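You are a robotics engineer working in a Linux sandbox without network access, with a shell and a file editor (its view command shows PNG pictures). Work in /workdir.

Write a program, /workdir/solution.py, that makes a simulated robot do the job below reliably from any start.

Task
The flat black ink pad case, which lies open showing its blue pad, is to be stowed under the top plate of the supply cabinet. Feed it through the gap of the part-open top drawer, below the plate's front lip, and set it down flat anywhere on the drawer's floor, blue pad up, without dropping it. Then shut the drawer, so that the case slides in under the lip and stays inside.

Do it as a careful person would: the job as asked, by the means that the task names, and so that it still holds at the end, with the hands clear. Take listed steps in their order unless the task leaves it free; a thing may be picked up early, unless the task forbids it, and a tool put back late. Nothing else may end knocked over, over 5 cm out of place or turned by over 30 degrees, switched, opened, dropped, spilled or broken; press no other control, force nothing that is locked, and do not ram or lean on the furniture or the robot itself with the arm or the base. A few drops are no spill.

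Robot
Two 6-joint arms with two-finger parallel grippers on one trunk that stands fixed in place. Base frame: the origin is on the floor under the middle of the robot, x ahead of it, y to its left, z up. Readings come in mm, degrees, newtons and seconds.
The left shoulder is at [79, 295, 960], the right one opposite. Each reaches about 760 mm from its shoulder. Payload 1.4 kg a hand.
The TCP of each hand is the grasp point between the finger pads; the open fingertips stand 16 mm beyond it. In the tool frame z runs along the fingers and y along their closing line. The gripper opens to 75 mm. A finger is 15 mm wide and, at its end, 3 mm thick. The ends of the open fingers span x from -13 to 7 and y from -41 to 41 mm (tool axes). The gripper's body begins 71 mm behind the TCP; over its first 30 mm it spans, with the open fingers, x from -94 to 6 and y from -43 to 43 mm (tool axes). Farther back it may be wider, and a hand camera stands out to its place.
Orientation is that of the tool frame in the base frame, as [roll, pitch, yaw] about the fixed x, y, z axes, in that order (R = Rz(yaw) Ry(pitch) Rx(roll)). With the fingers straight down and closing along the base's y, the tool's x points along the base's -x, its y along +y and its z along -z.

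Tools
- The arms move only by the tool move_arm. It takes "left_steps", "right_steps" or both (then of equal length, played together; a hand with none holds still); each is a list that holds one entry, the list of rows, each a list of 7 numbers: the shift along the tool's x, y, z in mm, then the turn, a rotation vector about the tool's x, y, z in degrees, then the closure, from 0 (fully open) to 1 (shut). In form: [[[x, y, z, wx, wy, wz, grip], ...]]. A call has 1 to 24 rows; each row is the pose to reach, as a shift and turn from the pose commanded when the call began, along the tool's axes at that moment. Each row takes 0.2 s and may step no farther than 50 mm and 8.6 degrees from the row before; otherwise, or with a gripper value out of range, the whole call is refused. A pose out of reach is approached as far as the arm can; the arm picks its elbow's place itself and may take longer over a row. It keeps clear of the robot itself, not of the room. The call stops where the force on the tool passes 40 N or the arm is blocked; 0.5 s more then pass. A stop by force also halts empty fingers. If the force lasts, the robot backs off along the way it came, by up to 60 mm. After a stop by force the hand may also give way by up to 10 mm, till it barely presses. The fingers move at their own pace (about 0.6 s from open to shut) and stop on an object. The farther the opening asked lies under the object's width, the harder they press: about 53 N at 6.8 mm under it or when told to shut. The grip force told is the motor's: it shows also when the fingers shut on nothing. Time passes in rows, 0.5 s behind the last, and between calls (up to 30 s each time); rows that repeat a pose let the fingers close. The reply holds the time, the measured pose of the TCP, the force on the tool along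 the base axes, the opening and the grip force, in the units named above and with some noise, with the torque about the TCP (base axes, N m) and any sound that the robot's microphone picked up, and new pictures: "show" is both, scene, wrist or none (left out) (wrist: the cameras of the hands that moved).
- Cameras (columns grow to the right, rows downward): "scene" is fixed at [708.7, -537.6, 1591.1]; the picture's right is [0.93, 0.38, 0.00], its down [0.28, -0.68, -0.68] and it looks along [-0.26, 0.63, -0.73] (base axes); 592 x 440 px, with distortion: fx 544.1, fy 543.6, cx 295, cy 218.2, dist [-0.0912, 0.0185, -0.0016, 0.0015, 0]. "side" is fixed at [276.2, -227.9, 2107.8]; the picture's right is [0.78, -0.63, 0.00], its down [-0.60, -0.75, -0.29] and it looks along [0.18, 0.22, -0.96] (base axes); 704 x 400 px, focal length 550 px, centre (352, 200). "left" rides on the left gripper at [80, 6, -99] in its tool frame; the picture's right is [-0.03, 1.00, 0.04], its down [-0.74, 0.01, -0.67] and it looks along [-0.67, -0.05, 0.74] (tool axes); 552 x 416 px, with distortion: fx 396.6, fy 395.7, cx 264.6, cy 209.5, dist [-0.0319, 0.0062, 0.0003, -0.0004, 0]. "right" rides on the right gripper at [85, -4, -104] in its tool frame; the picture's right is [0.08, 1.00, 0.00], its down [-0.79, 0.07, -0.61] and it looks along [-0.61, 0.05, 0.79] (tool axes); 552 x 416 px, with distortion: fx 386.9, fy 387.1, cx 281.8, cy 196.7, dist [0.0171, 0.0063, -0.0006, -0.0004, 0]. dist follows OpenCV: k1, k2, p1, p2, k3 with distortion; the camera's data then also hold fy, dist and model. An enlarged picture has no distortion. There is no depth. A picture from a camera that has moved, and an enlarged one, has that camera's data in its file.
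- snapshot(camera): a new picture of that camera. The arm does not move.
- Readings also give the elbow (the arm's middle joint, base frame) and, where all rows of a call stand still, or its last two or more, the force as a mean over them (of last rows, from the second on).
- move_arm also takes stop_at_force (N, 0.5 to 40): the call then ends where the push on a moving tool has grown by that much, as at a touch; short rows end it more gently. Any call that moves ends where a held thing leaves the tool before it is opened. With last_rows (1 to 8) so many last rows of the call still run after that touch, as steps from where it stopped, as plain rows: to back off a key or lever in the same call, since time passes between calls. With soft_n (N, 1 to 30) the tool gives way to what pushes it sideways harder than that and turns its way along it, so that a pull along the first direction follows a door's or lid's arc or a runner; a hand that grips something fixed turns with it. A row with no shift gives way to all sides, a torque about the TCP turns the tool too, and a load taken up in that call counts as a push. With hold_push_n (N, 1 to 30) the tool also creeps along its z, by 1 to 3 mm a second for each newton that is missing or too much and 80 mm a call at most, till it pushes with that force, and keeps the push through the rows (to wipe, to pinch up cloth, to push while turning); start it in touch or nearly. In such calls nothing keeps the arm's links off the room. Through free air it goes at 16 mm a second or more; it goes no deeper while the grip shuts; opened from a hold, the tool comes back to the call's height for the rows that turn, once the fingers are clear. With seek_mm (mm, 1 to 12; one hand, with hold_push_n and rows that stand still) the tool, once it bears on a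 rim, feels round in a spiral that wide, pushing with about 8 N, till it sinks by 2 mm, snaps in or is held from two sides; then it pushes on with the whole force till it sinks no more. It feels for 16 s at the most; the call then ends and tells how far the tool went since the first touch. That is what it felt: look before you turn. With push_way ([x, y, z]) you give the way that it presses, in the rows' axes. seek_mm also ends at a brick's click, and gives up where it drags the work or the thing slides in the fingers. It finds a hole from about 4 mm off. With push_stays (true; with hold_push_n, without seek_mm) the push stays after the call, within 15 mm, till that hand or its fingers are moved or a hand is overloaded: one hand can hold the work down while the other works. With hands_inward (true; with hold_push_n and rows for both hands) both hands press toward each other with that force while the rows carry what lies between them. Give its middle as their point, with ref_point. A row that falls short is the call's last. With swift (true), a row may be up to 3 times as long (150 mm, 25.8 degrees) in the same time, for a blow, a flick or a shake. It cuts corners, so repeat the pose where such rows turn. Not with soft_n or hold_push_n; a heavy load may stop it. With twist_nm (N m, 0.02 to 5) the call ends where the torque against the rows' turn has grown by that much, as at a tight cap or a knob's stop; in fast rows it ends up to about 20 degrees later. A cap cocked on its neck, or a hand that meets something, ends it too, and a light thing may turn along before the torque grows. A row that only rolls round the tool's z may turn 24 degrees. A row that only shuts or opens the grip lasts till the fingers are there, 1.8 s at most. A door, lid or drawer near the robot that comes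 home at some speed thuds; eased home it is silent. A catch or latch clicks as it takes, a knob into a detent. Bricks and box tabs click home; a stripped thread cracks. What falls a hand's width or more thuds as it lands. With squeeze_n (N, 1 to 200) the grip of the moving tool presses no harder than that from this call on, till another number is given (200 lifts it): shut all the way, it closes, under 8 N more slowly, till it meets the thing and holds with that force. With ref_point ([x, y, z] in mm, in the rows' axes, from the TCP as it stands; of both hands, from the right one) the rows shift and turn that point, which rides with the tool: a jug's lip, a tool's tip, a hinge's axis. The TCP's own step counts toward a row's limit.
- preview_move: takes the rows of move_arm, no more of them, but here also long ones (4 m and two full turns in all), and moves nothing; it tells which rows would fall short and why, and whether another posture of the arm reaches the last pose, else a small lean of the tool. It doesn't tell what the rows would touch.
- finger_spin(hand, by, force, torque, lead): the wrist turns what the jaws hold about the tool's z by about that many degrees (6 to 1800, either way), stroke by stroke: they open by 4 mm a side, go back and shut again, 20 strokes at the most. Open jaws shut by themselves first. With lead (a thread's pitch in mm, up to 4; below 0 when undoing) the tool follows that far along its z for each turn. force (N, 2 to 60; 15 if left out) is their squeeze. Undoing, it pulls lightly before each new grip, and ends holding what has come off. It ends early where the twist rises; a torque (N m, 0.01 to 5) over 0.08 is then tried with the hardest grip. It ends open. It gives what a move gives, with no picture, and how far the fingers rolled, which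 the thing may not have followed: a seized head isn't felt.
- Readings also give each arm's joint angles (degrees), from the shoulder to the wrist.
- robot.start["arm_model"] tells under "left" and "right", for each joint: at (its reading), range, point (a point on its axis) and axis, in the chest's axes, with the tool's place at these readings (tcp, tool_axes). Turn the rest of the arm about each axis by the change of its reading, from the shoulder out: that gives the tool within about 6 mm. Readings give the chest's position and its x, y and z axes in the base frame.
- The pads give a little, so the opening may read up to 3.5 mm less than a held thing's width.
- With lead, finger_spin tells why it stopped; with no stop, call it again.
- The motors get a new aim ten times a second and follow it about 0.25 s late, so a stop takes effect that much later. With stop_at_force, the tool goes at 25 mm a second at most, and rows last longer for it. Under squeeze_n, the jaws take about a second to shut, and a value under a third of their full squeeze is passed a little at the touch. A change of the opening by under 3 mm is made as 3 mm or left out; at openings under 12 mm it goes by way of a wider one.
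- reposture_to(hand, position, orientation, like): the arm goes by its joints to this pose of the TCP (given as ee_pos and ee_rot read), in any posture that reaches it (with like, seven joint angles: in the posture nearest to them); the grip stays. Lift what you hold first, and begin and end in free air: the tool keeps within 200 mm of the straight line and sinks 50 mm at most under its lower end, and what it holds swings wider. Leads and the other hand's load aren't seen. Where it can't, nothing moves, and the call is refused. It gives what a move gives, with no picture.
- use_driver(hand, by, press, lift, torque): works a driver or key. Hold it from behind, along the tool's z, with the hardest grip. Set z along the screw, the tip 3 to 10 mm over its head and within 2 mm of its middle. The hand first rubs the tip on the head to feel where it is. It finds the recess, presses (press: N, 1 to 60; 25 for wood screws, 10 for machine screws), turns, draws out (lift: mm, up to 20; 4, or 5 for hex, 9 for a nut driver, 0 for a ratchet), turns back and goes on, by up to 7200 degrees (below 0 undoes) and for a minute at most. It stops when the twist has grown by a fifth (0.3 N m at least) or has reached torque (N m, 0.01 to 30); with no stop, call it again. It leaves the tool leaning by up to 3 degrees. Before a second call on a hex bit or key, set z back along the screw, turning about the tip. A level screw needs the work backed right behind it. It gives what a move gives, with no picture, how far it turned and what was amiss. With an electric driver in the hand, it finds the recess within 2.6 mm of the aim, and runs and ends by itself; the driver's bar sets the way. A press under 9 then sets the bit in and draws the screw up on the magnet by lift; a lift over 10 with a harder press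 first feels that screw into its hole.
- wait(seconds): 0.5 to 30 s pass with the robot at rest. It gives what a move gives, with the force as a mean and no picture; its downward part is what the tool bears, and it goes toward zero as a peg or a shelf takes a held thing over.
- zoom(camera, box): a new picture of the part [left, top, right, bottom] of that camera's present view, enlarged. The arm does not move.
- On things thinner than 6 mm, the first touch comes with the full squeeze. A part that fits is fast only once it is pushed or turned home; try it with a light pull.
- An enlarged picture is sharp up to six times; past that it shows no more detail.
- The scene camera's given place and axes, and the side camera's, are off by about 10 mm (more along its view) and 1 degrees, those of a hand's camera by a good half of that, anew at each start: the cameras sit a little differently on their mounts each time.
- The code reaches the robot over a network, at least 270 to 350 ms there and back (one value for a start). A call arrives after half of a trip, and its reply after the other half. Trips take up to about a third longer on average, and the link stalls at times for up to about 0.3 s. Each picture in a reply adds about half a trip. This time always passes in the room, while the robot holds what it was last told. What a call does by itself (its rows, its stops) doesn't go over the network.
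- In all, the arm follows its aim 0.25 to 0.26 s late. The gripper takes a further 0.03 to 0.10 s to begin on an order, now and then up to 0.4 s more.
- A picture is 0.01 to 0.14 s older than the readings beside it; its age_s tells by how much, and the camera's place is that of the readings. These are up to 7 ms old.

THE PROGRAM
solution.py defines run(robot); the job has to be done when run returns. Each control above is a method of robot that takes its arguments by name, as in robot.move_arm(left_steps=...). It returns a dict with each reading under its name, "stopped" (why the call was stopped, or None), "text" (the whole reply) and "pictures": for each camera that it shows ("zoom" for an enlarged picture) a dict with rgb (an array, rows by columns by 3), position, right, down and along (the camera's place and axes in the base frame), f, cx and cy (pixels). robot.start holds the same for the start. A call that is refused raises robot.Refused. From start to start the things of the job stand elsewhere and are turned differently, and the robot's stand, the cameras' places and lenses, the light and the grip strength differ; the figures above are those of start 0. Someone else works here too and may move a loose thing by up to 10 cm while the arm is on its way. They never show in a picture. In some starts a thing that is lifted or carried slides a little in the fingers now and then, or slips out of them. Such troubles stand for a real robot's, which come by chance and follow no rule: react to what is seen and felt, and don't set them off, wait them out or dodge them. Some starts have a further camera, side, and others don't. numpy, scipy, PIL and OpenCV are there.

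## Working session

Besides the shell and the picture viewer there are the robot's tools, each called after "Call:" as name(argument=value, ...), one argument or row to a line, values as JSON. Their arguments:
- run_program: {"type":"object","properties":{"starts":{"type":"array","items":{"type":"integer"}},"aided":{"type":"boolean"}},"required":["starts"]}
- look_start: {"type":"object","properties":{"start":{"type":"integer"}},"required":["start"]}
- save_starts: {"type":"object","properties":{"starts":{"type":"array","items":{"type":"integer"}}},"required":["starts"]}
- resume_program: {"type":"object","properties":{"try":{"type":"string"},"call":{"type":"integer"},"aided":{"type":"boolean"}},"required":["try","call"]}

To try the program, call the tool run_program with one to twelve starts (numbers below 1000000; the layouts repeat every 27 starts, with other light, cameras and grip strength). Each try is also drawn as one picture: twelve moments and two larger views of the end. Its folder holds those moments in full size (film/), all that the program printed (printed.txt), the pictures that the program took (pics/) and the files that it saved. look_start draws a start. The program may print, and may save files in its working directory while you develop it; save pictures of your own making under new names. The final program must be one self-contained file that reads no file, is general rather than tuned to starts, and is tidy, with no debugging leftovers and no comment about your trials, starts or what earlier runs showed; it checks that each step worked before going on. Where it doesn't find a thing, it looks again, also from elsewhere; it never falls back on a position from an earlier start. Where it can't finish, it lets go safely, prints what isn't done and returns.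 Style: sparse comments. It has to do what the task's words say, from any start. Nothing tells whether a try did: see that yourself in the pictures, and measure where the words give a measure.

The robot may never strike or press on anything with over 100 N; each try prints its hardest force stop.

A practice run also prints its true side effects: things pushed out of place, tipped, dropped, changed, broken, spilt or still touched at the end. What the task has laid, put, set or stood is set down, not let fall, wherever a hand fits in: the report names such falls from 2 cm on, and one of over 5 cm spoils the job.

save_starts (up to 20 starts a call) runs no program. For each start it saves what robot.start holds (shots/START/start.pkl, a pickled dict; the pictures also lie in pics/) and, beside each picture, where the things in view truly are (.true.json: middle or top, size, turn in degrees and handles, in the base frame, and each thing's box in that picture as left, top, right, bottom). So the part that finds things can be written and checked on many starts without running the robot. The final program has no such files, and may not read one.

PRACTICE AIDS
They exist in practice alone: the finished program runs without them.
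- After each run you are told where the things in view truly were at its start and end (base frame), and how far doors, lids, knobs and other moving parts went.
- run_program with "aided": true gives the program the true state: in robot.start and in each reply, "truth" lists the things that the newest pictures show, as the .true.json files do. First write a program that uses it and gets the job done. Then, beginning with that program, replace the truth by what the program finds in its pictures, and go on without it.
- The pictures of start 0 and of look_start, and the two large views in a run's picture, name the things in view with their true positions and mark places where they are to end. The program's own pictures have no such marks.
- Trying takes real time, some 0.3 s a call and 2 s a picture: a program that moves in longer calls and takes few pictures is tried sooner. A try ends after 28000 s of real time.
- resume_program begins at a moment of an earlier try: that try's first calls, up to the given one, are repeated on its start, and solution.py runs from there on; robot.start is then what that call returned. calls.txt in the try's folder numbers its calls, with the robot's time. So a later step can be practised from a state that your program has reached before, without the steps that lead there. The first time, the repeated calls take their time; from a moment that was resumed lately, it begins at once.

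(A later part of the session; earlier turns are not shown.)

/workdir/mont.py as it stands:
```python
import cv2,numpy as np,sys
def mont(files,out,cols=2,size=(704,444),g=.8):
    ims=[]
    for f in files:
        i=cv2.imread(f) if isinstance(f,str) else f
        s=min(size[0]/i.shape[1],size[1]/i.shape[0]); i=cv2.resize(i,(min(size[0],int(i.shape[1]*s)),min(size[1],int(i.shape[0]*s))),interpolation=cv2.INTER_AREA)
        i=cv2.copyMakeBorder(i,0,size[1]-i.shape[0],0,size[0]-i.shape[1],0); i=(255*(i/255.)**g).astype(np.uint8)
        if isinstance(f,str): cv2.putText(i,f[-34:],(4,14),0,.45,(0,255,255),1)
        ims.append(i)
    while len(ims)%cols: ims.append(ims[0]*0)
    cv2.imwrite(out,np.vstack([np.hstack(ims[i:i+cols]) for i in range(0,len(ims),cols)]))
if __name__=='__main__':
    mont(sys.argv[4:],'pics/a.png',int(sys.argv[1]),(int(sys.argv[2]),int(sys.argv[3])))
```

View /workdir/runs/043_start4017/film.png

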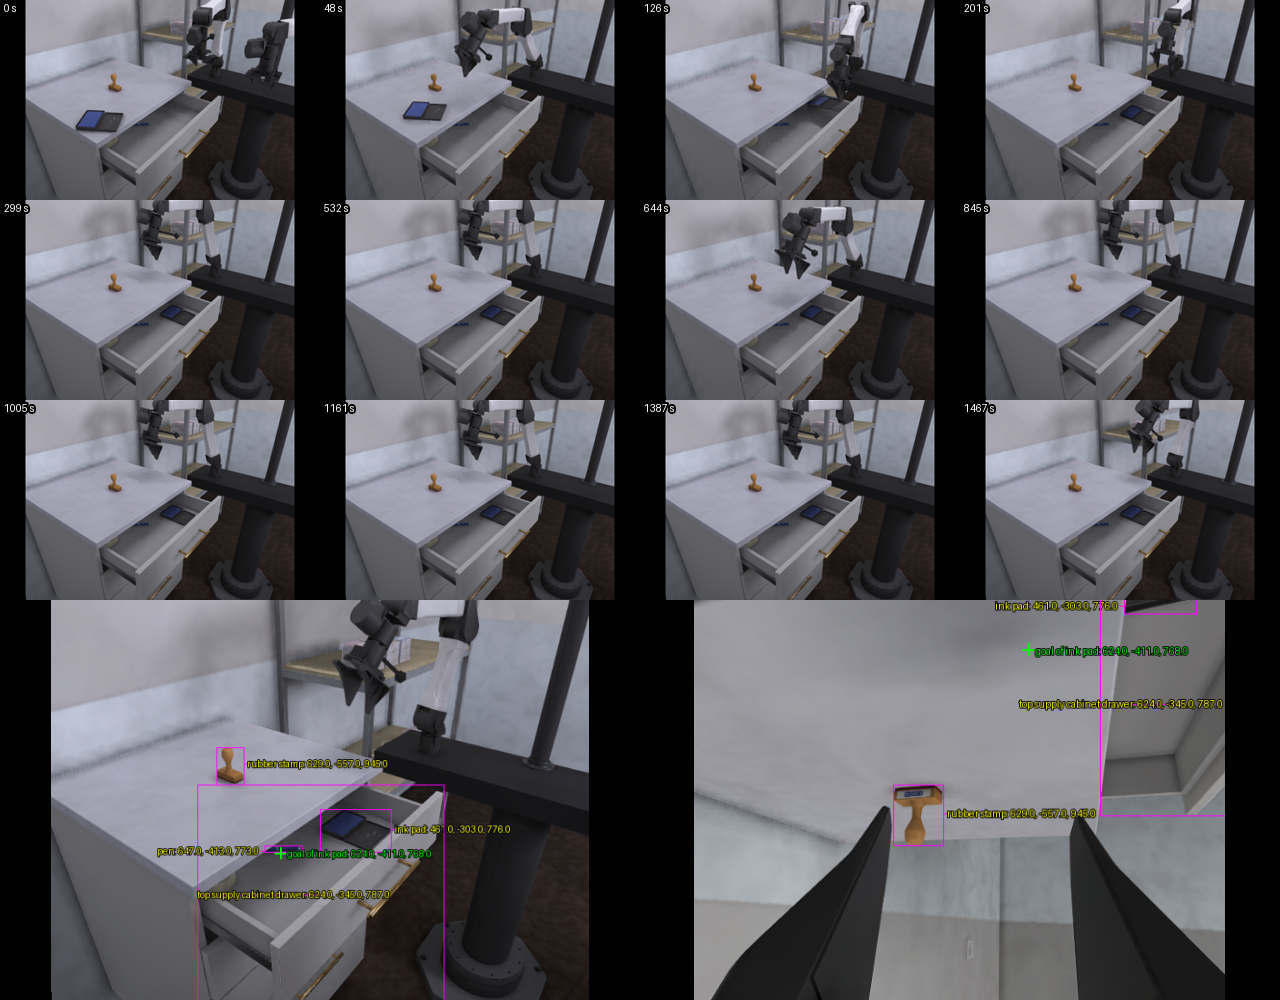

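```bash
cd /workdir; P=runs/043_start4017/pics; python3 mont.py 4 400 300 $P/047_right.png $P/051_right.png $P/060_right.png $P/063_right.png $P/065_right.png $P/069_right.png $P/073_right.png $P/078_right.png $P/088_right.png $P/090_right.png $P/093_right.png $P/095_right.png $P/098_right.png $P/100_right.png $P/103_right.png $P/105_right.png $P/107_right.png $P/110_right.png $P/112_right.png $P/114_right.png; cat dev/p2_model.py
```

```text
# ---------------------------------------------------------------- shapes

FLOOR = -137.5          # the drawer's floor, under the plate's top
FRONT = 11.0            # the shut drawer's face, behind the plate's edge
CARCASS = np.array([box(0, 585, -307.5, 307.5, -24, 0),
                    box(30, 580, -300, -282, -420, -24), box(30, 580, 282, 300, -420, -24),
                    box(FRONT, 29, -298, 298, -420, -172)])
DRAWER = np.array([box(FRONT, 29, -298, 298, -169, -29.5),
                   box(29, 300, 255.5, 267.5, -146, -60.5), box(29, 300, -267.5, -255.5, -146, -60.5),
                   box(28, 41, -256, 256, -146, -60.5), box(28, 530, -257, 257, -146, FLOOR),
                   box(-32, -20, -102, 102, -107, -95)])
CASE = np.array([box(-49.5, 49.5, -67, -6.5, 2, 13.8),
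                 box(-54.6, 54.6, -72.3, -70.1, 0, 15.8), box(-54.6, 54.6, -3.6, -1.4, 0, 15.8),
                 box(-54.6, -52.4, -72.3, -1.4, 0, 15.8), box(52.4, 54.6, -72.3, -1.4, 0, 15.8),
                 box(-55, 55, 2.4, 71.1, 0, 8.4), box(-54.2, 54.2, -71.5, 70.7, 1, 6)])
FINGER = np.array([[3.6, 22.4, -47], [3.5, 7.4, -11.2], [3.6, 2.5, 15.6], [2.8, 0, 16.2], [-8.8, 0, 16],
                   [-31.2, 0.5, -10.2]])
FINGER_LINES = np.stack([FINGER[:-1], FINGER[1:]], 1)


def level_of(case):
    return 0 if case[2, 3] > FLOOR / 2 else FLOOR


def corners(b):
    return np.array(list(itertools.product(*zip(*b))), float)


def hand_parts(width):
    """Convex parts of fingers and gripper body in the tool frame."""
    cuts = [box(-9, 3.5, 0, 2.6, 16, 16), box(-32, 4, 0, 7.5, -11, -11), box(-54, 4, 0, 16, -31, -31),
            box(-90, 4, 0, 23.5, -49, -49), box(-90, 4, 0, 23.5, -72, -72)]
    parts = [(np.vstack([corners(a), corners(b)]) + (0, width / 2, 0)) * (1, mirror, 1)
             for a, b in zip(cuts, cuts[1:]) for mirror in (1, -1)]
    return parts + [corners(box(-94, 6, -43, 43, -101, -64)),
                    corners(box(-44, 6, -62, 62, -72, -55))]


def carcass_edges(opening, step=9):
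    def edges(eye):
        solid = np.concatenate([CARCASS, [box(31, 579, -299, 299, -900, -23)], DRAWER - (opening, 0, 0)])
        points, ways, k, _ = box_edges(solid, eye, step)
        keep = (k < len(CARCASS)) & (points[:, 0] < 560) & (points[:, 2] > -400)
        return points[keep], ways[keep], np.zeros(keep.sum())
    return edges


def drawer_edges(opening, step=9):
    def edges(eye):
        solid = np.concatenate([DRAWER, CARCASS + (opening, 0, 0)])
        points, ways, k, _ = box_edges(solid, eye, step)
        keep = (k < 3) & (points[:, 0] < opening + 25)
        return points[keep], ways[keep], np.zeros(keep.sum())
    return edges


def case_edges(eye):
    """The shell's edges against the background (sign 1 or -1, by side) and against the pad (2 or -2)."""
    points, ways, k, _ = box_edges(CASE, eye, 3, skip=4)
    points, ways = points[k < len(CASE) - 1], ways[k < len(CASE) - 1]
    side = unit(np.cross(ways, points - eye))

    def shown(through):
        way = (through - eye)[:, None] + 1e-9
        a, b = (CASE[:, 0] - eye) / way, (CASE[:, 1] - eye) / way
        enter, leave = np.minimum(a, b).max(-1), np.maximum(a, b).min(-1)
        return (enter < leave).any(1) * np.where(np.where(enter < leave, enter, np.inf).argmin(1) > 0, 1, -1)

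    sign = shown(points - 0.15 * side) - shown(points + 0.15 * side)
    keep = (sign != 0) & (sign == shown(points - 1.2 * side) - shown(points + 1.2 * side))
    keep &= (points[:, 2] > 1) | (np.arange(len(points)) % 5 == 0)      # shadows blur the lower edges
    return points[keep], ways[keep], sign[keep]


def under_plate(case):
    def edges(eye):
        points, ways, sign = case_edges(eye)
        keep = ~blocked(apply(case, eye), apply(case, points), CARCASS[:1])
        return points[keep], ways[keep], sign[keep]
    return edges


def finger_edges(width):
    def edges(eye):
        points, ways, signs = [], [], []
        for mirror, line in itertools.product((1, -1), FINGER_LINES):
            a, b = (line + (0, width / 2, 0)) * (1, mirror, 1)
            core = np.array([0, (width / 2 + 3.5) * mirror, -4])
            for t in np.linspace(0.2, 0.8, 5) if norm(b - a) < 5 else np.linspace(0.1, 0.9, 12):
                points.append(a + t * (b - a))
                ways.append(unit(b - a))
                signs.append(np.sign(np.cross(b - a, a - eye) @ (a - core)))
        return np.array(points), np.array(ways), np.array(signs)
    return edges


# ---------------------------------------------------------------- fitting shapes to edges

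FAINT = 0.008           # the weakest slope that counts as an edge


@dataclass
class Fit:
    x: np.ndarray
    cover: np.ndarray
    matched: np.ndarray     # edge points of each shape
    seen: np.ndarray
    surprise: float

    @property
    def merit(self):
        return self.matched.sum() - 0.3 * self.seen.sum() - 0.7 * self.surprise

    def share(self, k, least):
        return self.matched[k].sum() / max(self.seen[k].sum(), least)


def small(x):
    return pose(turned(x[..., 3:6]), x[..., :3])


def spreads(*values):
    return np.diag(np.square(np.hstack(values), dtype=float))


def edge_profiles(view, shapes, place, x, reach):
    """For all edge points in view: their shape, the edge strength across them, and how x moves them."""
    nudged = [place(x + 0.01 * e) for e in np.eye(len(x))]
    owner, strength, J = [np.zeros(0, int)], [np.zeros((0, 2 * reach + 1))], [np.zeros((0, len(x)))]
    for k, (shape, T) in enumerate(zip(shapes, place(x))):
        points, ways, sign = shape(inv(T)[:3, 3])
        uv, normal = edge_normals(view, T, points, ways)
        keep = view.sees(uv) & (apply(T, points)[:, 2] > 40)
        keep[1:] &= np.diff(np.cumsum(np.minimum(norm(np.diff(uv, axis=0), axis=1) / view.spacing, 1)) // 1,
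                            prepend=0) > 0
        if keep.any():
            points, sign, uv, normal = points[keep], sign[keep, None], uv[keep], normal[keep]
            slope, tinted = slopes(view.shade, uv, normal, reach), np.abs(sign[:, 0]) == 2
            if tinted.any():
                slope[tinted] = slopes(view.tint, uv[tinted], normal[tinted], reach)
            seen = view.sees(uv[:, None] + np.arange(-reach, reach + 1)[:, None] * normal[:, None], 1)
            owner.append(np.full(len(uv), k))
            strength.append(np.where(sign == 0, np.abs(slope), sign * slope / 4) * seen)
            J.append(np.array([((view.pixels(apply(P[k], points)) - uv) * normal).sum(1) / 0.01 for P in nudged]).T)
    return np.concatenate(owner), np.vstack(strength), np.vstack(J)


def leap(view, shapes, place, x, cover, reach, seed):
    """A wide random search around x for the best match of edges."""
    _, strength, J = edge_profiles(view, shapes, place, x, reach)
    if len(J) < 8:
        return x
    merit = np.sqrt(ramp(strength, FAINT, 8 * FAINT)) * (strength == ndimage.maximum_filter1d(strength, 5))
    merit = ndimage.grey_dilation(merit, size=(1, 3))
    root = np.linalg.cholesky(cover + 1e-9 * np.eye(len(x)))
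    _, gains, axes = np.linalg.svd(J @ root, full_matrices=False)
    root = root @ axes[:max(1, (gains > np.sqrt(len(J))).sum())].T
    moves = (J @ root).astype(np.float32)
    random = np.random.default_rng(seed)
    best = np.zeros((1, root.shape[1]))
    for stride, blur in zip((1, 0.45, 0.25, 0.15, 0.08, 0.04), np.array([1, 0.7, 0.5, 0.3, 0.2, 0.1]) * reach / 5 + 2):
        slide = np.abs(np.arange(-int(blur), int(blur) + 1))[None] / blur
        soft = np.pad(ndimage.grey_dilation(merit, structure=-slide), ((0, 0), (1, 1)))
        tries = best[random.integers(len(best), size=2500)] + stride * random.normal(size=(2500, root.shape[1]))
        at = np.clip(tries.astype(np.float32) @ moves.T + reach + 1.5, 0, 2 * reach + 2).astype(int)
        score = soft[np.arange(len(J)), at].mean(1) - 0.006 * (tries ** 2).sum(1)
        best = tries[np.argsort(-score)[:40]]
    return x + root @ best[0]


def align(view, shapes, place, cover, reaches, x=None):
    """Fits shapes to the picture's edges.

    place(x) gives each shape's pose in the camera's frame, and cover the covariance of x about zero.
    """
    x = np.zeros(len(cover)) if x is None else np.array(x, float)
    prior = inv(cover)
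    for reach in reaches:
        owner, strength, J = edge_profiles(view, shapes, place, x, reach)
        offset, weight = nearest_peak(strength, FAINT)
        step = np.zeros(len(x))
        for scale in np.array([1, 0.6, 0.4, 0.3, 0.3]) * reach:
            w = weight / (1 + ((offset - J @ step) / scale) ** 2) ** 2 / (4 + reach)
            H = J.T @ (J * w[:, None]) + prior
            step = np.linalg.solve(H, J.T @ (w * offset) - prior @ x)
        x = x + step
    hit = (np.abs(offset - J @ step) < 1.5) & (weight > 0.4)
    return Fit(x, inv(H), np.bincount(owner[hit], minlength=len(shapes)),
               np.bincount(owner, minlength=len(shapes)), x @ prior @ x)


def search_edges(view, shapes, place, cover, reach, seeds=2, near=False):
    """The best of several fits: from the guess itself and from wide searches around it."""
    x = np.zeros(len(cover))
    starts = [x] + [leap(view, shapes, place, x, cover, reach, k) for k in range(seeds)]
    fits = [align(view, shapes, place, cover, (9, 6, 4, 3), start) for start in starts]
    if near:
        fits += [align(view, shapes, place, cover, (30, 18, 10, 6, 4, 3), fit.x) for fit in fits]
    return max(fits, key=lambda fit: fit.merit)


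# ---------------------------------------------------------------- finding things

def calibrate_camera(view, tool, width):
    """The true camera pose in the tool frame, from the outline of the open fingers, and how well it fits."""
    T = inv(view.T) @ tool
    shape = finger_edges(width)
    points, ways, sign = shape(inv(T)[:3, 3])
    normal = edge_normals(view, T, points, ways)[1] * sign[:, None] * 3
    gray = cv2.GaussianBlur(view.log.mean(2), (0, 0), 1.5)
    tries = np.array(list(itertools.product(np.arange(-19, 19.1, 1.2), np.arange(-19, 19.1, 1.2),
                                            np.arange(-26, 26.1, 2))))
    uv = view.pixels(apply(T, points) + tries[:, None])
    step = np.clip(sample(gray, uv + normal) - sample(gray, uv - normal), -0.1, 0.6)
    score = np.sqrt(np.maximum(step.reshape(len(tries), 2, -1).mean(2), 0)).sum(1)
    x = np.r_[T[:3, :3].T @ tries[score.argmax()], 0, 0, 0]
    fit = align(view, [shape], lambda x: [T @ small(x)], spreads([7] * 3, [0.5] * 3), (7, 5, 4, 3), x)
    return inv(T @ small(fit.x)), fit.share(0, 80)


def grid(xs, ys, z):
    return np.array([(x, y, z) for x in xs for y in ys], float)


class CaseColours:
    """Scores poses of the case by the colours that its pad, its lid and its surroundings would have."""

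    RING = np.vstack([grid((-60, 60), np.linspace(-66, 66, 7), 0), grid(np.linspace(-48, 48, 5), (-77, 77), 0)])
    SPOTS = (grid(np.linspace(-45, 45, 6), np.linspace(-62, -12, 4), 14.1),
             np.vstack([grid(np.linspace(-50, 50, 5), np.linspace(7, 67, 4), 8.6),
                        grid((-53.5, 53.5), (-55, -20), 16.1), grid((-30, 30), (-70.5, -3), 16.1)]), RING)

    def __init__(self, view):
        self.view = view
        rel = view.tone
        self.blue = ramp(rel[..., 2] - rel[..., 0], 0.1, 0.22) * ramp(rel[..., 2], -1.5, -1.2) * (view.hidden == 0)
        dark = ramp(-rel.mean(2), 0.4, 0.65) * (1 - self.blue)
        maps = (2 * self.blue - 1, 1.4 * dark - 1, 0.3 - 0.7 * dark - 1.3 * self.blue)
        self.maps = [np.pad((m * (view.hidden == 0))[1:-1, 1:-1], 1).astype(np.float32) for m in maps]

    def score(self, poses):
        """The poses, in the camera's frame, have to be turned much alike."""
        eye = inv(poses[len(poses) // 2])[:3, 3]
        total = np.zeros(len(poses))
        for spots, colour in zip(self.SPOTS, self.maps):
            spots = spots[~blocked(eye, spots, CASE)]
            if len(spots):
                total += sample(colour, self.view.pixels(apply(poses, spots))).mean(1)
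        return total

    def polish(self, T, spread, rounds=7):
        random = np.random.default_rng(0)
        mean, cover = np.zeros(6), np.diag(np.square(spread))
        for _ in range(rounds):
            x = random.multivariate_normal(mean, cover, 800)
            score = self.score(T @ pose(turned(x[:, 3:]), x[:, :3])) - 0.01 * ((x / spread) ** 2).sum(1)
            best = x[np.argsort(-score)[:50]]
            mean, cover = best.mean(0), np.cov(best.T) + 0.1 * cover
        return T @ small(mean)

    def pad_spots(self, frame, level, doubt=0):
        """Where in the cabinet the blue pixels would be, if they showed a case at that level."""
        rows, columns = np.nonzero(self.blue[::3, ::3] > 0.5)
        if not len(rows):
            return np.zeros((0, 3))
        eye = inv(frame)[:3, 3]
        rays = self.view.rays(np.c_[columns, rows] * 3) @ frame[:3, :3]
        rays = rays[rays[:, 2] < -0.05]
        spots = np.vstack([eye + rays * (level + 14 + z - eye[2]) / rays[:, 2:]
                           for z in np.linspace(-1.5, 1.5, 5) * doubt])
        possible = ~blocked(eye, spots, CARCASS[:1]) if level else spots[:, 0] > -40
        spots = spots[possible & (np.abs(spots[:, :2] - (150, 0)) < (450, 350)).all(1)]
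        return np.unique(np.round(spots / (5, 5, 0.5)), axis=0) * (5, 5, 0.5)

    def search(self, frame, level, doubt):
        """The likeliest poses of a case that lies at that level."""
        spots = np.random.default_rng(0).permutation(self.pad_spots(frame, level, doubt))[:3000]
        if len(spots) < 8:
            return []
        scores, best = np.zeros(60), []
        for k in range(60):
            poses = frame @ pose(rot('z', 6 * k), spots) @ shift(0, 37, -14)
            score = self.score(poses)
            scores[k] = score.max()
            best.append(poses[score.argmax()])
        peaks = scores == ndimage.maximum_filter1d(scores, 13, mode='wrap')
        return [best[k] for k in np.argsort(-scores) if peaks[k]][:3]


def level_line_angles(view):
    """The commonest directions, modulo 90, that the picture's straight edges have if they are level."""
    gx, gy = cv2.Scharr(view.shade, -1, 1, 0) / 32, cv2.Scharr(view.shade, -1, 0, 1) / 32
    xx, xy, yy = (cv2.GaussianBlur(m, (0, 0), 3) for m in (gx * gx, gx * gy, gy * gy))
    straight = np.hypot(xx - yy, 2 * xy) > 0.85 * (xx + yy)
    pale = ndimage.maximum_filter(view.pale, 5) > 0.8
    rows, columns = np.nonzero(straight & pale & (np.hypot(gx, gy) > 0.025) & (view.hidden == 0))
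    angle = 0.5 * np.arctan2(2 * xy, xx - yy)[rows, columns]
    uv = np.c_[columns, rows]
    across = np.cross(view.rays(uv), view.rays(uv + np.c_[-np.sin(angle), np.cos(angle)])) @ view.T[:3, :3].T
    votes = np.bincount(np.round(np.degrees(np.arctan2(across[:, 1], across[:, 0]))).astype(int) % 90,
                        np.abs(unit(across)[:, 2]) * norm(unit(across)[:, :2], axis=1), 90)
    votes = ndimage.gaussian_filter1d(votes, 1.5, mode='wrap')
    return np.argsort(-votes * (votes == ndimage.maximum_filter1d(votes, 9, mode='wrap')))[:2]


def cabinet_guesses(view, height):
    """Rough poses and openings, from the lines of plate and drawer in top-down copies of the picture."""
    cell, guesses = 6, []
    ticks = np.arange(-1500, 1500, cell)
    plane = np.stack(np.broadcast_arrays(ticks[:, None], ticks, 0), -1)
    openings = np.arange(90, 290, cell)
    gray = view.log.mean(2)

    def at(image, x, y):
        return np.roll(image, (-round(x / cell), -round(y / cell)), (0, 1))

    def mean(image, x, y):
        return cv2.blur(image.astype(np.float32), (max(1, y // cell), max(1, x // cell)))

    for yaw in (level_line_angles(view)[:, None] + np.arange(0, 360, 90)).ravel():
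        if abs(wrap(yaw)) > 125:
            continue
        uv = {z: view.project(apply(flat(0, 0, height + z, yaw), plane)) for z in (0, -27, -60, -101, -169)}

        def top_down(image, z):
            return sample(image, uv[z]) * view.sees(uv[z])

        def lines(z, axis, length):
            slope = ramp(np.abs(np.gradient(sample(gray, uv[z]), axis=axis)), 0.015, 0.08) * view.sees(uv[z])
            return mean(ndimage.maximum_filter1d(slope, 3, axis), length * axis, length * (1 - axis))

        sides, rim, walls = lines(0, 1, 400), lines(-27, 0, 590), lines(-60, 1, 110)
        score = lines(0, 0, 610) + 0.6 * rim + at(sides, 200, 307) + at(sides, 200, -307)
        score -= 2 * at(mean(top_down(1 - view.pale, 0), 400, 600), 200, 0)
        drawer = 0.5 * (at(rim, 11, 0) + at(rim, 29, 0) + at(walls, 85, 262) + at(walls, 85, -262)
                        + at(lines(-169, 0, 590), 11, 0))
        drawer += 1.5 * at(mean(ndimage.maximum_filter1d(top_down(view.warm, -101), 5, 0), 0, 200), -26, 0)
        drawer = np.array([at(drawer, -o, 0) for o in openings])
        places = apply(flat(0, 0, 0, yaw), plane)
        score = (score + drawer.max(0)) * (places[..., 0] > 150) * (norm(places, axis=2) < 1200)
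        score *= score == ndimage.maximum_filter(score, 7)
        for i, j in zip(*np.unravel_index(np.argsort(-score, axis=None)[:4], score.shape)):
            guesses.append((score[i, j], flat(*places[i, j, :2], height, yaw), openings[drawer[:, i, j].argmax()]))
    return [g[1:] for g in sorted(guesses, key=lambda g: -g[0])[:6]]


@dataclass
class Sighting:
    """The cabinet as one fixed camera has it."""
    T: np.ndarray
    opening: float
    fit: Fit
    merit: float

    @property
    def sure(self):
        return self.fit.share(0, 120) > 0.7 and self.fit.share(1, 100) > 0.7 and self.merit > 140


def fit_cabinet(view, T, opening, slack=1.0, travel=15):
    def place(x):
        local = inv(view.T) @ T @ small(x)
        return [local, local @ shift(-opening - x[6])]

    def lacks(colour, T, points):
        uv = view.pixels(apply(T, points))
        return np.mean((1 - sample(colour, uv)) * view.sees(uv))

    cover = spreads([18 * slack] * 3, np.array([0.6, 0.6, 1.2]) * slack, travel)
    fit = search_edges(view, [carcass_edges(opening), drawer_edges(opening)], place, cover, 30)
    plate, drawer = place(fit.x)
    handle = grid([-26], np.linspace(-90, 90, 19), -101)
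    handle = handle[~blocked(inv(drawer)[:3, 3], handle, DRAWER[:1])]
    merit = fit.merit - 300 * lacks(view.pale, plate, grid(range(10, 400, 30), range(-300, 301, 30), 0))
    if len(handle):
        merit -= 120 * lacks(ndimage.maximum_filter(view.warm, 5), drawer, handle)
    return Sighting(T @ small(fit.x), opening + fit.x[6], fit, merit)


def find_cabinet(view, height, others=()):
    best = max((fit_cabinet(view, *guess) for guess in [*others, *cabinet_guesses(view, height)]),
               key=lambda s: s.merit)
    for _ in range(2):
        T = flat(*best.T[:3, 3], yaw_of(best.T))
        best = max((fit_cabinet(view, T @ shift(plate), best.opening + plate - drawer)
                    for plate, drawer in ((0, 0), (30, 0), (-30, 0), (0, 30), (0, -30))), key=lambda s: s.merit)
    return best


def find_case(view, frame, spread, slack, known=None):
    """The case's pose, if it is in view, and how well its edges fit. `frame` is the cabinet as the camera has it.

    The colours are matched within `spread` of lying flat, and then the edges within `slack` of that.
    """
    colours, options = CaseColours(view), []
    guesses = [(colours.polish(guess, np.array(spread)), 0)
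               for level in (0, FLOOR) for guess in colours.search(frame, level, spread[2])]
    for guess, bonus in guesses if known is None else [*guesses, (frame @ known, 25)]:
        case = inv(frame) @ guess
        shape = under_plate(case) if level_of(case) else case_edges
        fit = search_edges(view, [shape], lambda x: [guess @ small(x)], spreads(slack), 25, near=True)
        T = guess @ small(fit.x)
        score = colours.score(T[None])[0]
        options.append((fit.merit + 60 * score + bonus, T, score, fit.share(0, 70)))
    _, T, score, quality = max(options, key=lambda option: option[0], default=(0, None, 0, 0))
    log('   case', round(score, 2), round(quality, 2), [round(o[0]) for o in options])
    return (T, quality) if quality > 0.8 - 0.3 * ramp(score, 0, 0.8) else (None, 0)


def find_clutter(view, cabinet, opening, level, case):
    """Boxes around the other things that stand on the plate (level 0) or on the drawer's floor."""
    cell = 4
    xs = np.arange(20, 420, cell) if level == 0 else np.arange(55 - opening, 160, cell)
    ys = np.arange(-284, 285, cell) if level == 0 else np.arange(-244, 245, cell)
    frame = inv(view.T) @ cabinet
    points, eye = grid(xs, ys, level + 1), inv(frame)[:3, 3]
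    solids = np.concatenate([CARCASS, (DRAWER - (opening, 0, 0))[[0, 1, 2, 3, 5]]]) + [(-5, -5, -5), (5, 5, 0)]
    seen = view.sees(view.pixels(apply(frame, points))) & ~blocked(eye, points, solids)
    if case is not None:
        seen &= ~blocked(apply(inv(case), eye), apply(inv(case), points), np.array([box(-66, 66, -83, 83, -9, 22)]))
    if level:
        seen &= sample(view.rgb, view.pixels(apply(frame, points))).max(1) < 250
    if seen.sum() < 200:
        return []
    hue = cv2.GaussianBlur(view.log @ np.float32([0.6, 0.4, -1]), (0, 0), 1.2)
    hue -= np.median(sample(hue, view.pixels(apply(frame, points[seen]))))
    boxes, column = [], seen
    for height in (2, 14) if level else (2, 25, 50, 75):
        uv = view.pixels(apply(frame, points + (0, 0, height)))
        column = column & (np.abs(sample(hue, uv)) > (0.09 if level else 0.22))
        labels, _ = ndimage.label(ndimage.binary_closing(np.pad(column.reshape(len(xs), -1), 4), iterations=3))
        for k, (i, j) in enumerate(ndimage.find_objects(labels[4:-4, 4:-4])):
            if (labels == k + 1).sum() >= (16 if height == 2 else 2):
                boxes.append(box(xs[i][0] - 6, xs[i][-1] + 6, ys[j][0] - 6, ys[j][-1] + 6, level, level + height + 25))
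    return boxes
```

View /workdir/pics/a.png

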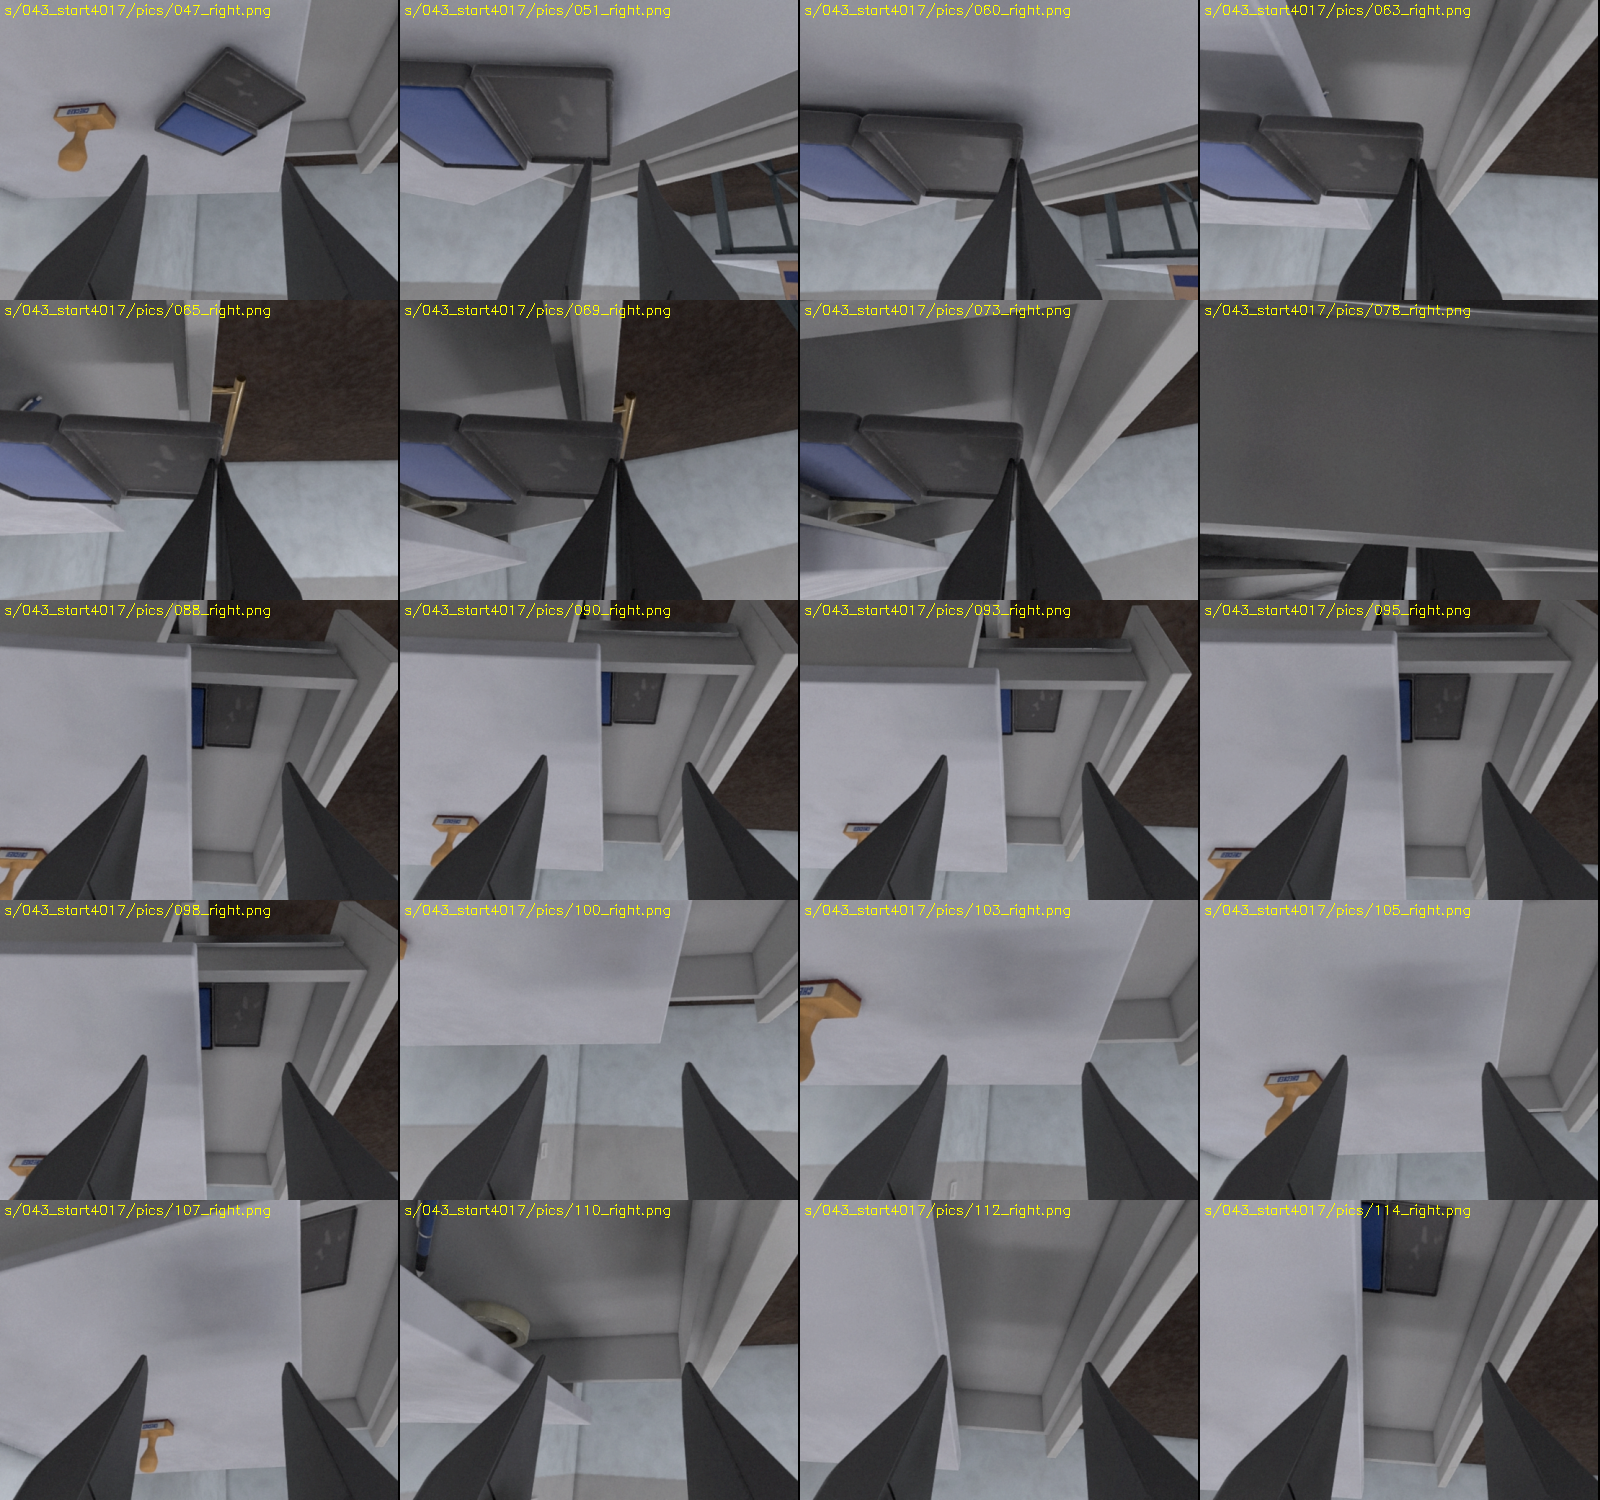

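```bash
cd /workdir; cat dev/p4_arm.py
```

```text
# ---------------------------------------------------------------- the room and the arms in it

SURROUNDINGS = np.array([box(590, 900, -2000, 2000, -900, 1500), box(170, 600, -2000, -500, -900, 1500),
                         box(-34, 590, -300, 300, -900, -230)])       # wall, shelves, lower handles
TRUNK = np.array([box(-200, 160, -500, 500, 750, 890), box(-90, 70, -80, 80, 0, 1600)])       # base frame
CASE_BALLS = np.vstack([string((x, y0, z), (x, y1, z), 5, r) for x in (-50, -25, 0, 25, 50)
                        for y0, y1, z, r in ((-66, -7, 8, 8), (7, 68, 4, 5))])
CASE_OUTLINE = corners(box(-55, 55, -72, 72, 0, 16))
OPEN, PINCH = 75.0, 26.0


def clearance(centres, radii, boxes):
    least = np.full(centres.shape[:-1], np.inf, np.float32)
    centres = np.moveaxis(centres, -1, 0).astype(np.float32)
    for low, high in np.float32(boxes):
        gaps = [np.maximum(np.maximum(a - c, c - b), 0) for a, b, c in zip(low, high, centres)]
        least = np.minimum(least, sum(g * g for g in gaps))
    return (np.sqrt(least) - radii).min(-1)


def between(A, B, step=12):
    """Poses on the straight way from A (left out) to B."""
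    way, turn = B[:3, 3] - A[:3, 3], turn_of(B[:3, :3] @ A[:3, :3].T)
    t = np.linspace(0, 1, 2 + int(max(norm(way), 3 * norm(turn)) / step))[1:, None]
    return pose(turned(t * turn) @ A[:3, :3], A[:3, 3] + t * way)


def laid(case):
    return flat(case[0, 3], case[1, 3], level_of(case), yaw_of(case))


def lies_flat(case):
    return tilt_of(case) < 6 and abs(case[2, 3] - level_of(case)) < 11


def error_of(T):
    return np.r_[T[:3, 3], turn_of(T[:3, :3])]


class Room:
    """What is known of the cabinet. T is its pose in the base frame; all else is in its own frame."""

    def __init__(self, T, opening):
        self.T, self.opening = T, opening
        self.case = None
        self.clutter = {0: [], FLOOR: []}       # boxes around the things on the plate and in the drawer
        self.shunned = []                       # places along the gap that have been tried
        self.pressed = []                       # tool poses from which a drag has been tried

    def solids(self, opening=None):
        drawer = DRAWER - (self.opening if opening is None else opening, 0, 0)
        return np.array([*CARCASS, *drawer, *SURROUNDINGS, *self.clutter[0], *self.clutter[FLOOR]])


class Arm:
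    """An arm in the cabinet's frame.

    The readings are off by joint offsets, and the cabinet's pose by the fixed camera's error; a Kalman
    filter learns both from the hand camera's pictures.
    """

    PRIOR = spreads(1.5, 2, 2.5, 3, 1.8, 2.2, 14, 14, 14, 0.7, 0.7, 1.2)

    def __init__(self, robot, hand, room):
        self.robot, self.hand, self.room = robot, hand, room
        self.kin = Kinematics(robot.start, hand)
        self.errors = np.zeros(12)
        self.cover = self.PRIOR
        self.q = self.kin.joints(reading(robot.start, hand))[0]
        self.body = TRUNK           # what it keeps clear of in the base frame
        self.calibration = 0        # how well the hand camera's place is known
        self.ready = False          # whether the hand camera has seen the cabinet
        self.held = None            # the case's pose in the tool frame
        self.trail = []             # the way that the hand has come
        self.note(robot.start)
        self.asked = OPEN

    def note(self, reply):
        q = self.kin.joints(reading(reply, self.hand))[0]
        travel = np.abs(q - self.q)
        self.cover = self.cover + spreads(0.25 * ramp(travel, 0, 4) + 0.008 * travel, [0.3] * 3, [0] * 3)
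        self.q, self.width = q, reply[self.hand + '_width']
        self.force = self.room.T[:3, :3].T @ reply[self.hand + '_ft_force']

    def origin(self, errors=None):
        """The base frame."""
        return small((self.errors if errors is None else errors)[6:]) @ inv(self.room.T)

    def tool(self, errors=None):
        errors = self.errors if errors is None else errors
        return self.origin(errors) @ self.kin.tool(self.q + errors[:6])

    def pose_at(self, q):
        return self.origin() @ self.kin.tool(q + self.errors[:6])

    def joints(self, T):
        return self.kin.joints(inv(self.origin()) @ T, self.errors[:6])

    def bearing(self, point):
        return np.degrees(np.arctan2(*(point - apply(self.origin(), self.kin.base))[1::-1]))

    def strain(self, T, width, held=None, solids=None, margin=12, skip=0):
        """A cost of tool poses that grows near joint limits and solids; `skip` leaves out fingertip balls."""
        q, room = self.joints(T)
        cost, fits = np.full(room.shape, np.inf), room > 0
        if fits.any():
            solids = self.room.solids() if solids is None else solids
            centres, radii = self.kin.balls(q[fits] + self.errors[:6], width)
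            clear = np.minimum(clearance(apply(self.origin(), centres[:, skip:]), radii[skip:], solids),
                               clearance(centres, radii, self.body))
            if held is not None:
                clear = np.minimum(clear, clearance(apply(T[fits] @ held, CASE_BALLS[:, :3]), CASE_BALLS[:, 3], solids))
            cost[fits] = np.where(clear > 2, np.exp(3 - 3 * clear / margin) + np.exp((5 - room[fits]) / 3), np.inf)
        return cost

    # ------------------------------------------------------------ moving

    def send(self, rows, **options):
        rows = [[*map(float, row), 1 - self.asked / OPEN] for row in rows]
        reply = self.robot.move_arm(**{self.hand + '_steps': [rows]}, **options)
        self.note(reply)
        if self.held is not None and self.width < 0.8:
            self.held = None
            raise Trouble('the case slipped out of the fingers')
        return reply

    def follow(self, path, pace=30, **options):
        """Moves through tool poses, by at most `pace` mm in a row."""
        aims = np.array([self.kin.tool(self.q), *self.kin.tool(self.joints(np.array(path))[0])])
        aims = np.concatenate([aims[:1], *(between(A, B, 1) for A, B in zip(aims, aims[1:]))])
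        steps = inv(aims[:-1]) @ aims[1:]
        due = np.cumsum(np.maximum(norm(steps[:, :3, 3], axis=1) / pace,
                                   norm(turn_of(steps[:, :3, :3]), axis=1) / min(7, pace / 3)))
        count = max(1, int(np.ceil(due[-1])))
        aims = aims[1:][np.searchsorted(due, np.arange(1, count + 1) / count * due[-1] - 1e-9)]
        last = self.kin.tool(self.q)
        for part in np.array_split(aims, -(-count // 24)):
            self.trail.append(self.q)
            stopped = self.send([error_of(T) for T in inv(last) @ part], **options)['stopped']
            done = norm((part - self.kin.tool(self.q))[:, :3, 3], axis=1).argmin()
            self.trail.extend(self.kin.joints(part[:done])[0])
            last = part[-1]
            if stopped:
                raise Trouble(f'the arm was stopped ({stopped})')

    def retrace(self):
        """Goes back along the trail."""
        self.follow(self.pose_at(np.array(self.trail[::-1])), 12)

    def settle(self, T, within=1.5, pace=10):
        """Goes straight to T and takes up what the joints' friction leaves."""
        for _ in range(4):
            miss = error_of(inv(self.tool()) @ T)
            if norm(miss[:3]) < within and norm(miss[3:]) < within * 0.6:
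                return
            self.follow(between(self.tool(), T), pace)

    def route(self, stations, solids, margin):
        """The best way from the first set of joint angles to the second, by way of any of the others, or None."""
        def leg(a, b):
            length = max(norm(places[a] - places[b]), 3 * np.abs(stations[a] - stations[b]).max())
            return np.linspace(stations[a], stations[b], 2 + int(length / 12))

        places, pairs = self.pose_at(stations)[:, :3, 3], np.triu_indices(len(stations), 1)
        legs = [leg(a, b) for a, b in zip(*pairs)]
        poses = self.pose_at(np.vstack(legs))
        cost = self.strain(poses, self.width, self.held, solids, margin) + 0.4
        leaving = norm((poses[:, :3, 3] - places[0]) * (1, 1, places[0, 2] < 0), axis=1) < 15
        cost[leaving] = np.minimum(cost[leaving], 30)
        graph = np.zeros((len(stations),) * 2)
        graph[pairs] = np.add.reduceat(cost, np.cumsum([0, *map(len, legs[:-1])]))
        costs, onward = dijkstra(graph, directed=False, indices=1, return_predecessors=True)
        if costs[0] == np.inf:
            return None
        way = [0]
        while way[-1] != 1:
            way.append(onward[way[-1]])
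        return self.pose_at(np.vstack([leg(a, b)[1:] for a, b in zip(way, way[1:])]))

    def get_clear(self, solids):
        """Where the arm is too close to something to plan a way, makes the least move that ends that."""
        q = self.q + np.random.default_rng(0).normal(size=(3000, 6)) * np.linspace(0, 8, 3000)[:, None]
        cost, centres = self.strain(self.pose_at(q), self.width, self.held, solids), self.kin.balls(q, self.width)[0]
        if cost[0] == np.inf:
            self.follow([self.pose_at(q[np.argmin(2 * cost + norm(centres - centres[0], axis=2).max(1))])], 10)

    def travel(self, goal, width=0, margin=22, pace=30):
        """Goes to a pose, over or round the things; the fingers narrow before that and widen after it."""
        self.grip(min(width, self.asked))
        solids = self.room.solids()
        if self.held is None and self.room.case is not None:
            solids = np.array([*solids, bounds(apply(self.room.case, CASE_OUTLINE))])
        ends = [self.tool(), goal]
        lifted = [shift(z=z - T[2, 3]) @ T for T in ends for z in (0, 35, 65, 100, 150) if z > T[2, 3] + 8]
        stations, room = self.joints(np.array(ends + lifted))
        if room[1] < 0:
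            raise Trouble('the goal is out of reach')
        stations[2:] = np.clip(stations[2:], self.kin.low + 10, self.kin.high - 10)
        path = self.route(stations, solids, margin)
        if path is None:
            more = np.linspace(*stations[:2], 600) + np.random.default_rng(0).normal(0, 22, (600, 6))
            more = more[self.strain(self.pose_at(more), self.width, self.held, solids, margin) < 1]
            path = self.route(np.vstack([stations, more[::1 + len(more) // 30]]), solids, margin)
        if path is None:
            self.get_clear(solids)
            raise Trouble('there is no free way for the arm')
        self.follow(path, pace)
        if norm((self.tool() - goal)[:3, 3]) > 45:
            raise Trouble('the arm did not get to its goal')
        self.grip(width)

    def grip(self, width):
        if width != self.asked:
            self.asked = width
            self.send(np.zeros((3, 6)))

    def press(self, due=0, way=(0, 0, -1), force=3, rows=4):
        """Creeps that way until the hand or its load bears on something.

        A halt well before `due` mm may be only the joints' friction, so it has to last.
        """
        start, halts = self.tool(), 0
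        for _ in range(12):
            before = self.tool()
            self.send(np.zeros((rows, 6)), hold_push_n=force, push_way=(way @ before[:3, :3]).tolist())
            halts = halts + 1 if way @ (self.tool() - before)[:3, 3] < 1.5 else 0
            if halts > 2 * (way @ (self.tool() - start)[:3, 3] < due - 5):
                return

    def rise(self, height=25):
        self.follow([shift(z=height) @ self.tool()], 8)

    # ------------------------------------------------------------ looking

    def picture(self):
        reply = self.send(np.zeros((1, 6)), show='wrist')
        view = View(reply['pictures'][self.hand])
        if self.calibration < 0.8 and self.width > OPEN - 5:
            camera, quality = calibrate_camera(view, reading(reply, self.hand), self.width)
            if quality > max(self.calibration, 0.55):
                self.kin.camera, self.calibration = camera, quality
        view.T, view.spacing = self.tool() @ self.kin.camera, 6
        view.hide([apply(self.tool(), part) for part in hand_parts(self.width)], 2 if self.calibration else 12)
        return view

    def sensitivity(self, frame):
        """How the errors move a frame as the camera sees it."""
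        def seen(errors):
            return inv(self.tool(errors)) @ frame
        return np.array([error_of(inv(seen(self.errors)) @ seen(self.errors + 0.01 * e)) / 0.01 for e in np.eye(12)]).T

    def spot_case(self, view):
        """The lying case's pose in the camera's frame. On the plate, it also tells the plate's plane."""
        J = self.sensitivity(shift(*self.tool()[:2, 3]))
        doubt = np.sqrt(np.diag(J @ self.cover @ J.T))
        spread = (6, 6, doubt[2] + 2, *[doubt[3:5].max() + 0.7] * 2, 4)
        T = find_case(view, inv(view.T), spread, (8, 8, 8, 3, 3, 3), self.room.case)[0]
        if T is not None and level_of(view.T @ T) == 0:
            expected = laid(view.T @ T)
            J = self.sensitivity(expected)[2:5]
            noise = spreads(1.5, 1, 1) * max(1, norm(T[:3, 3]) / 150) ** 3
            gain = self.cover @ J.T @ inv(J @ self.cover @ J.T + noise)
            self.errors = self.errors + gain @ error_of(inv(expected) @ view.T @ T)[2:5]
            self.cover = self.cover - gain @ J @ self.cover
            view.T = self.tool() @ self.kin.camera
        return T

    def spot_held(self, view):
        """Measures how the case sits in the fingers; it may have slid since the last look."""
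        pinch = shift(*apply(inv(self.held), TIP))
        T = inv(self.kin.camera) @ self.held @ pinch
        for cover, reach in ((spreads(4, 4, 2, 4, 4, 2), 30), (spreads(7, 7, 3, 10, 10, 3), 70)):
            fit = search_edges(view, [case_edges], lambda x: [T @ small(x) @ inv(pinch)], cover, reach, near=True)
            self.log('held', fit.matched, fit.seen, fit.x)
            if fit.share(0, 80) > 0.55:
                self.held = self.held @ pinch @ small(fit.x) @ inv(pinch)
                break
        return inv(self.kin.camera) @ self.held

    def spot_cabinet(self, view, travel):
        """Learns the errors, and the drawer's opening, from the cabinet's edges."""
        frame, opening, J = inv(view.T), self.room.opening, self.sensitivity(np.eye(4))
        shapes, options = [carcass_edges(opening, 3), drawer_edges(opening, 3)], []

        def place(x):
            return [frame @ small(x), frame @ small(x) @ shift(-opening - x[6])]

        for doubt, price in ((self.cover, 0), (self.cover + 0.5 * self.PRIOR, 11)):
            cover = spreads([0.5] * 3, [0.1] * 3, travel)
            cover[:6, :6] += J @ doubt @ J.T
            fit = search_edges(view, shapes, place, cover, 70, seeds=3)
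            jump = norm((small(fit.x) @ self.tool() - self.tool())[:3, 3])
            options.append((fit.merit - price - jump, fit, doubt, cover))
        _, fit, doubt, cover = max(options, key=lambda option: option[0])
        self.log('cabinet', fit.matched, fit.seen, fit.x, round(fit.surprise, 1), 'RESET' * (doubt is not self.cover))
        if fit.share([0, 1], 50) < 0.56 + 0.015 * fit.surprise:
            return False
        gain = doubt @ J.T @ inv(cover[:6, :6])
        self.errors = self.errors + gain @ fit.x[:6]
        self.cover = doubt - gain @ (cover - fit.cover)[:6, :6] @ gain.T
        self.room.opening += fit.x[6]
        view.T = self.tool() @ self.kin.camera
        return True

    def look(self, for_case=True, travel=3):
        """Takes a picture and learns from it. Returns it, whether the cabinet fitted, and the case if seen."""
        view, case = self.picture(), None
        if for_case:
            case = self.spot_case(view) if self.held is None else self.spot_held(view)
        if case is not None:
            view.hide([apply(view.T @ case, CASE_OUTLINE)], 3)
        fitted = self.spot_cabinet(view, travel)
        self.ready |= fitted
        return view, fitted, None if case is None else view.T @ case
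```

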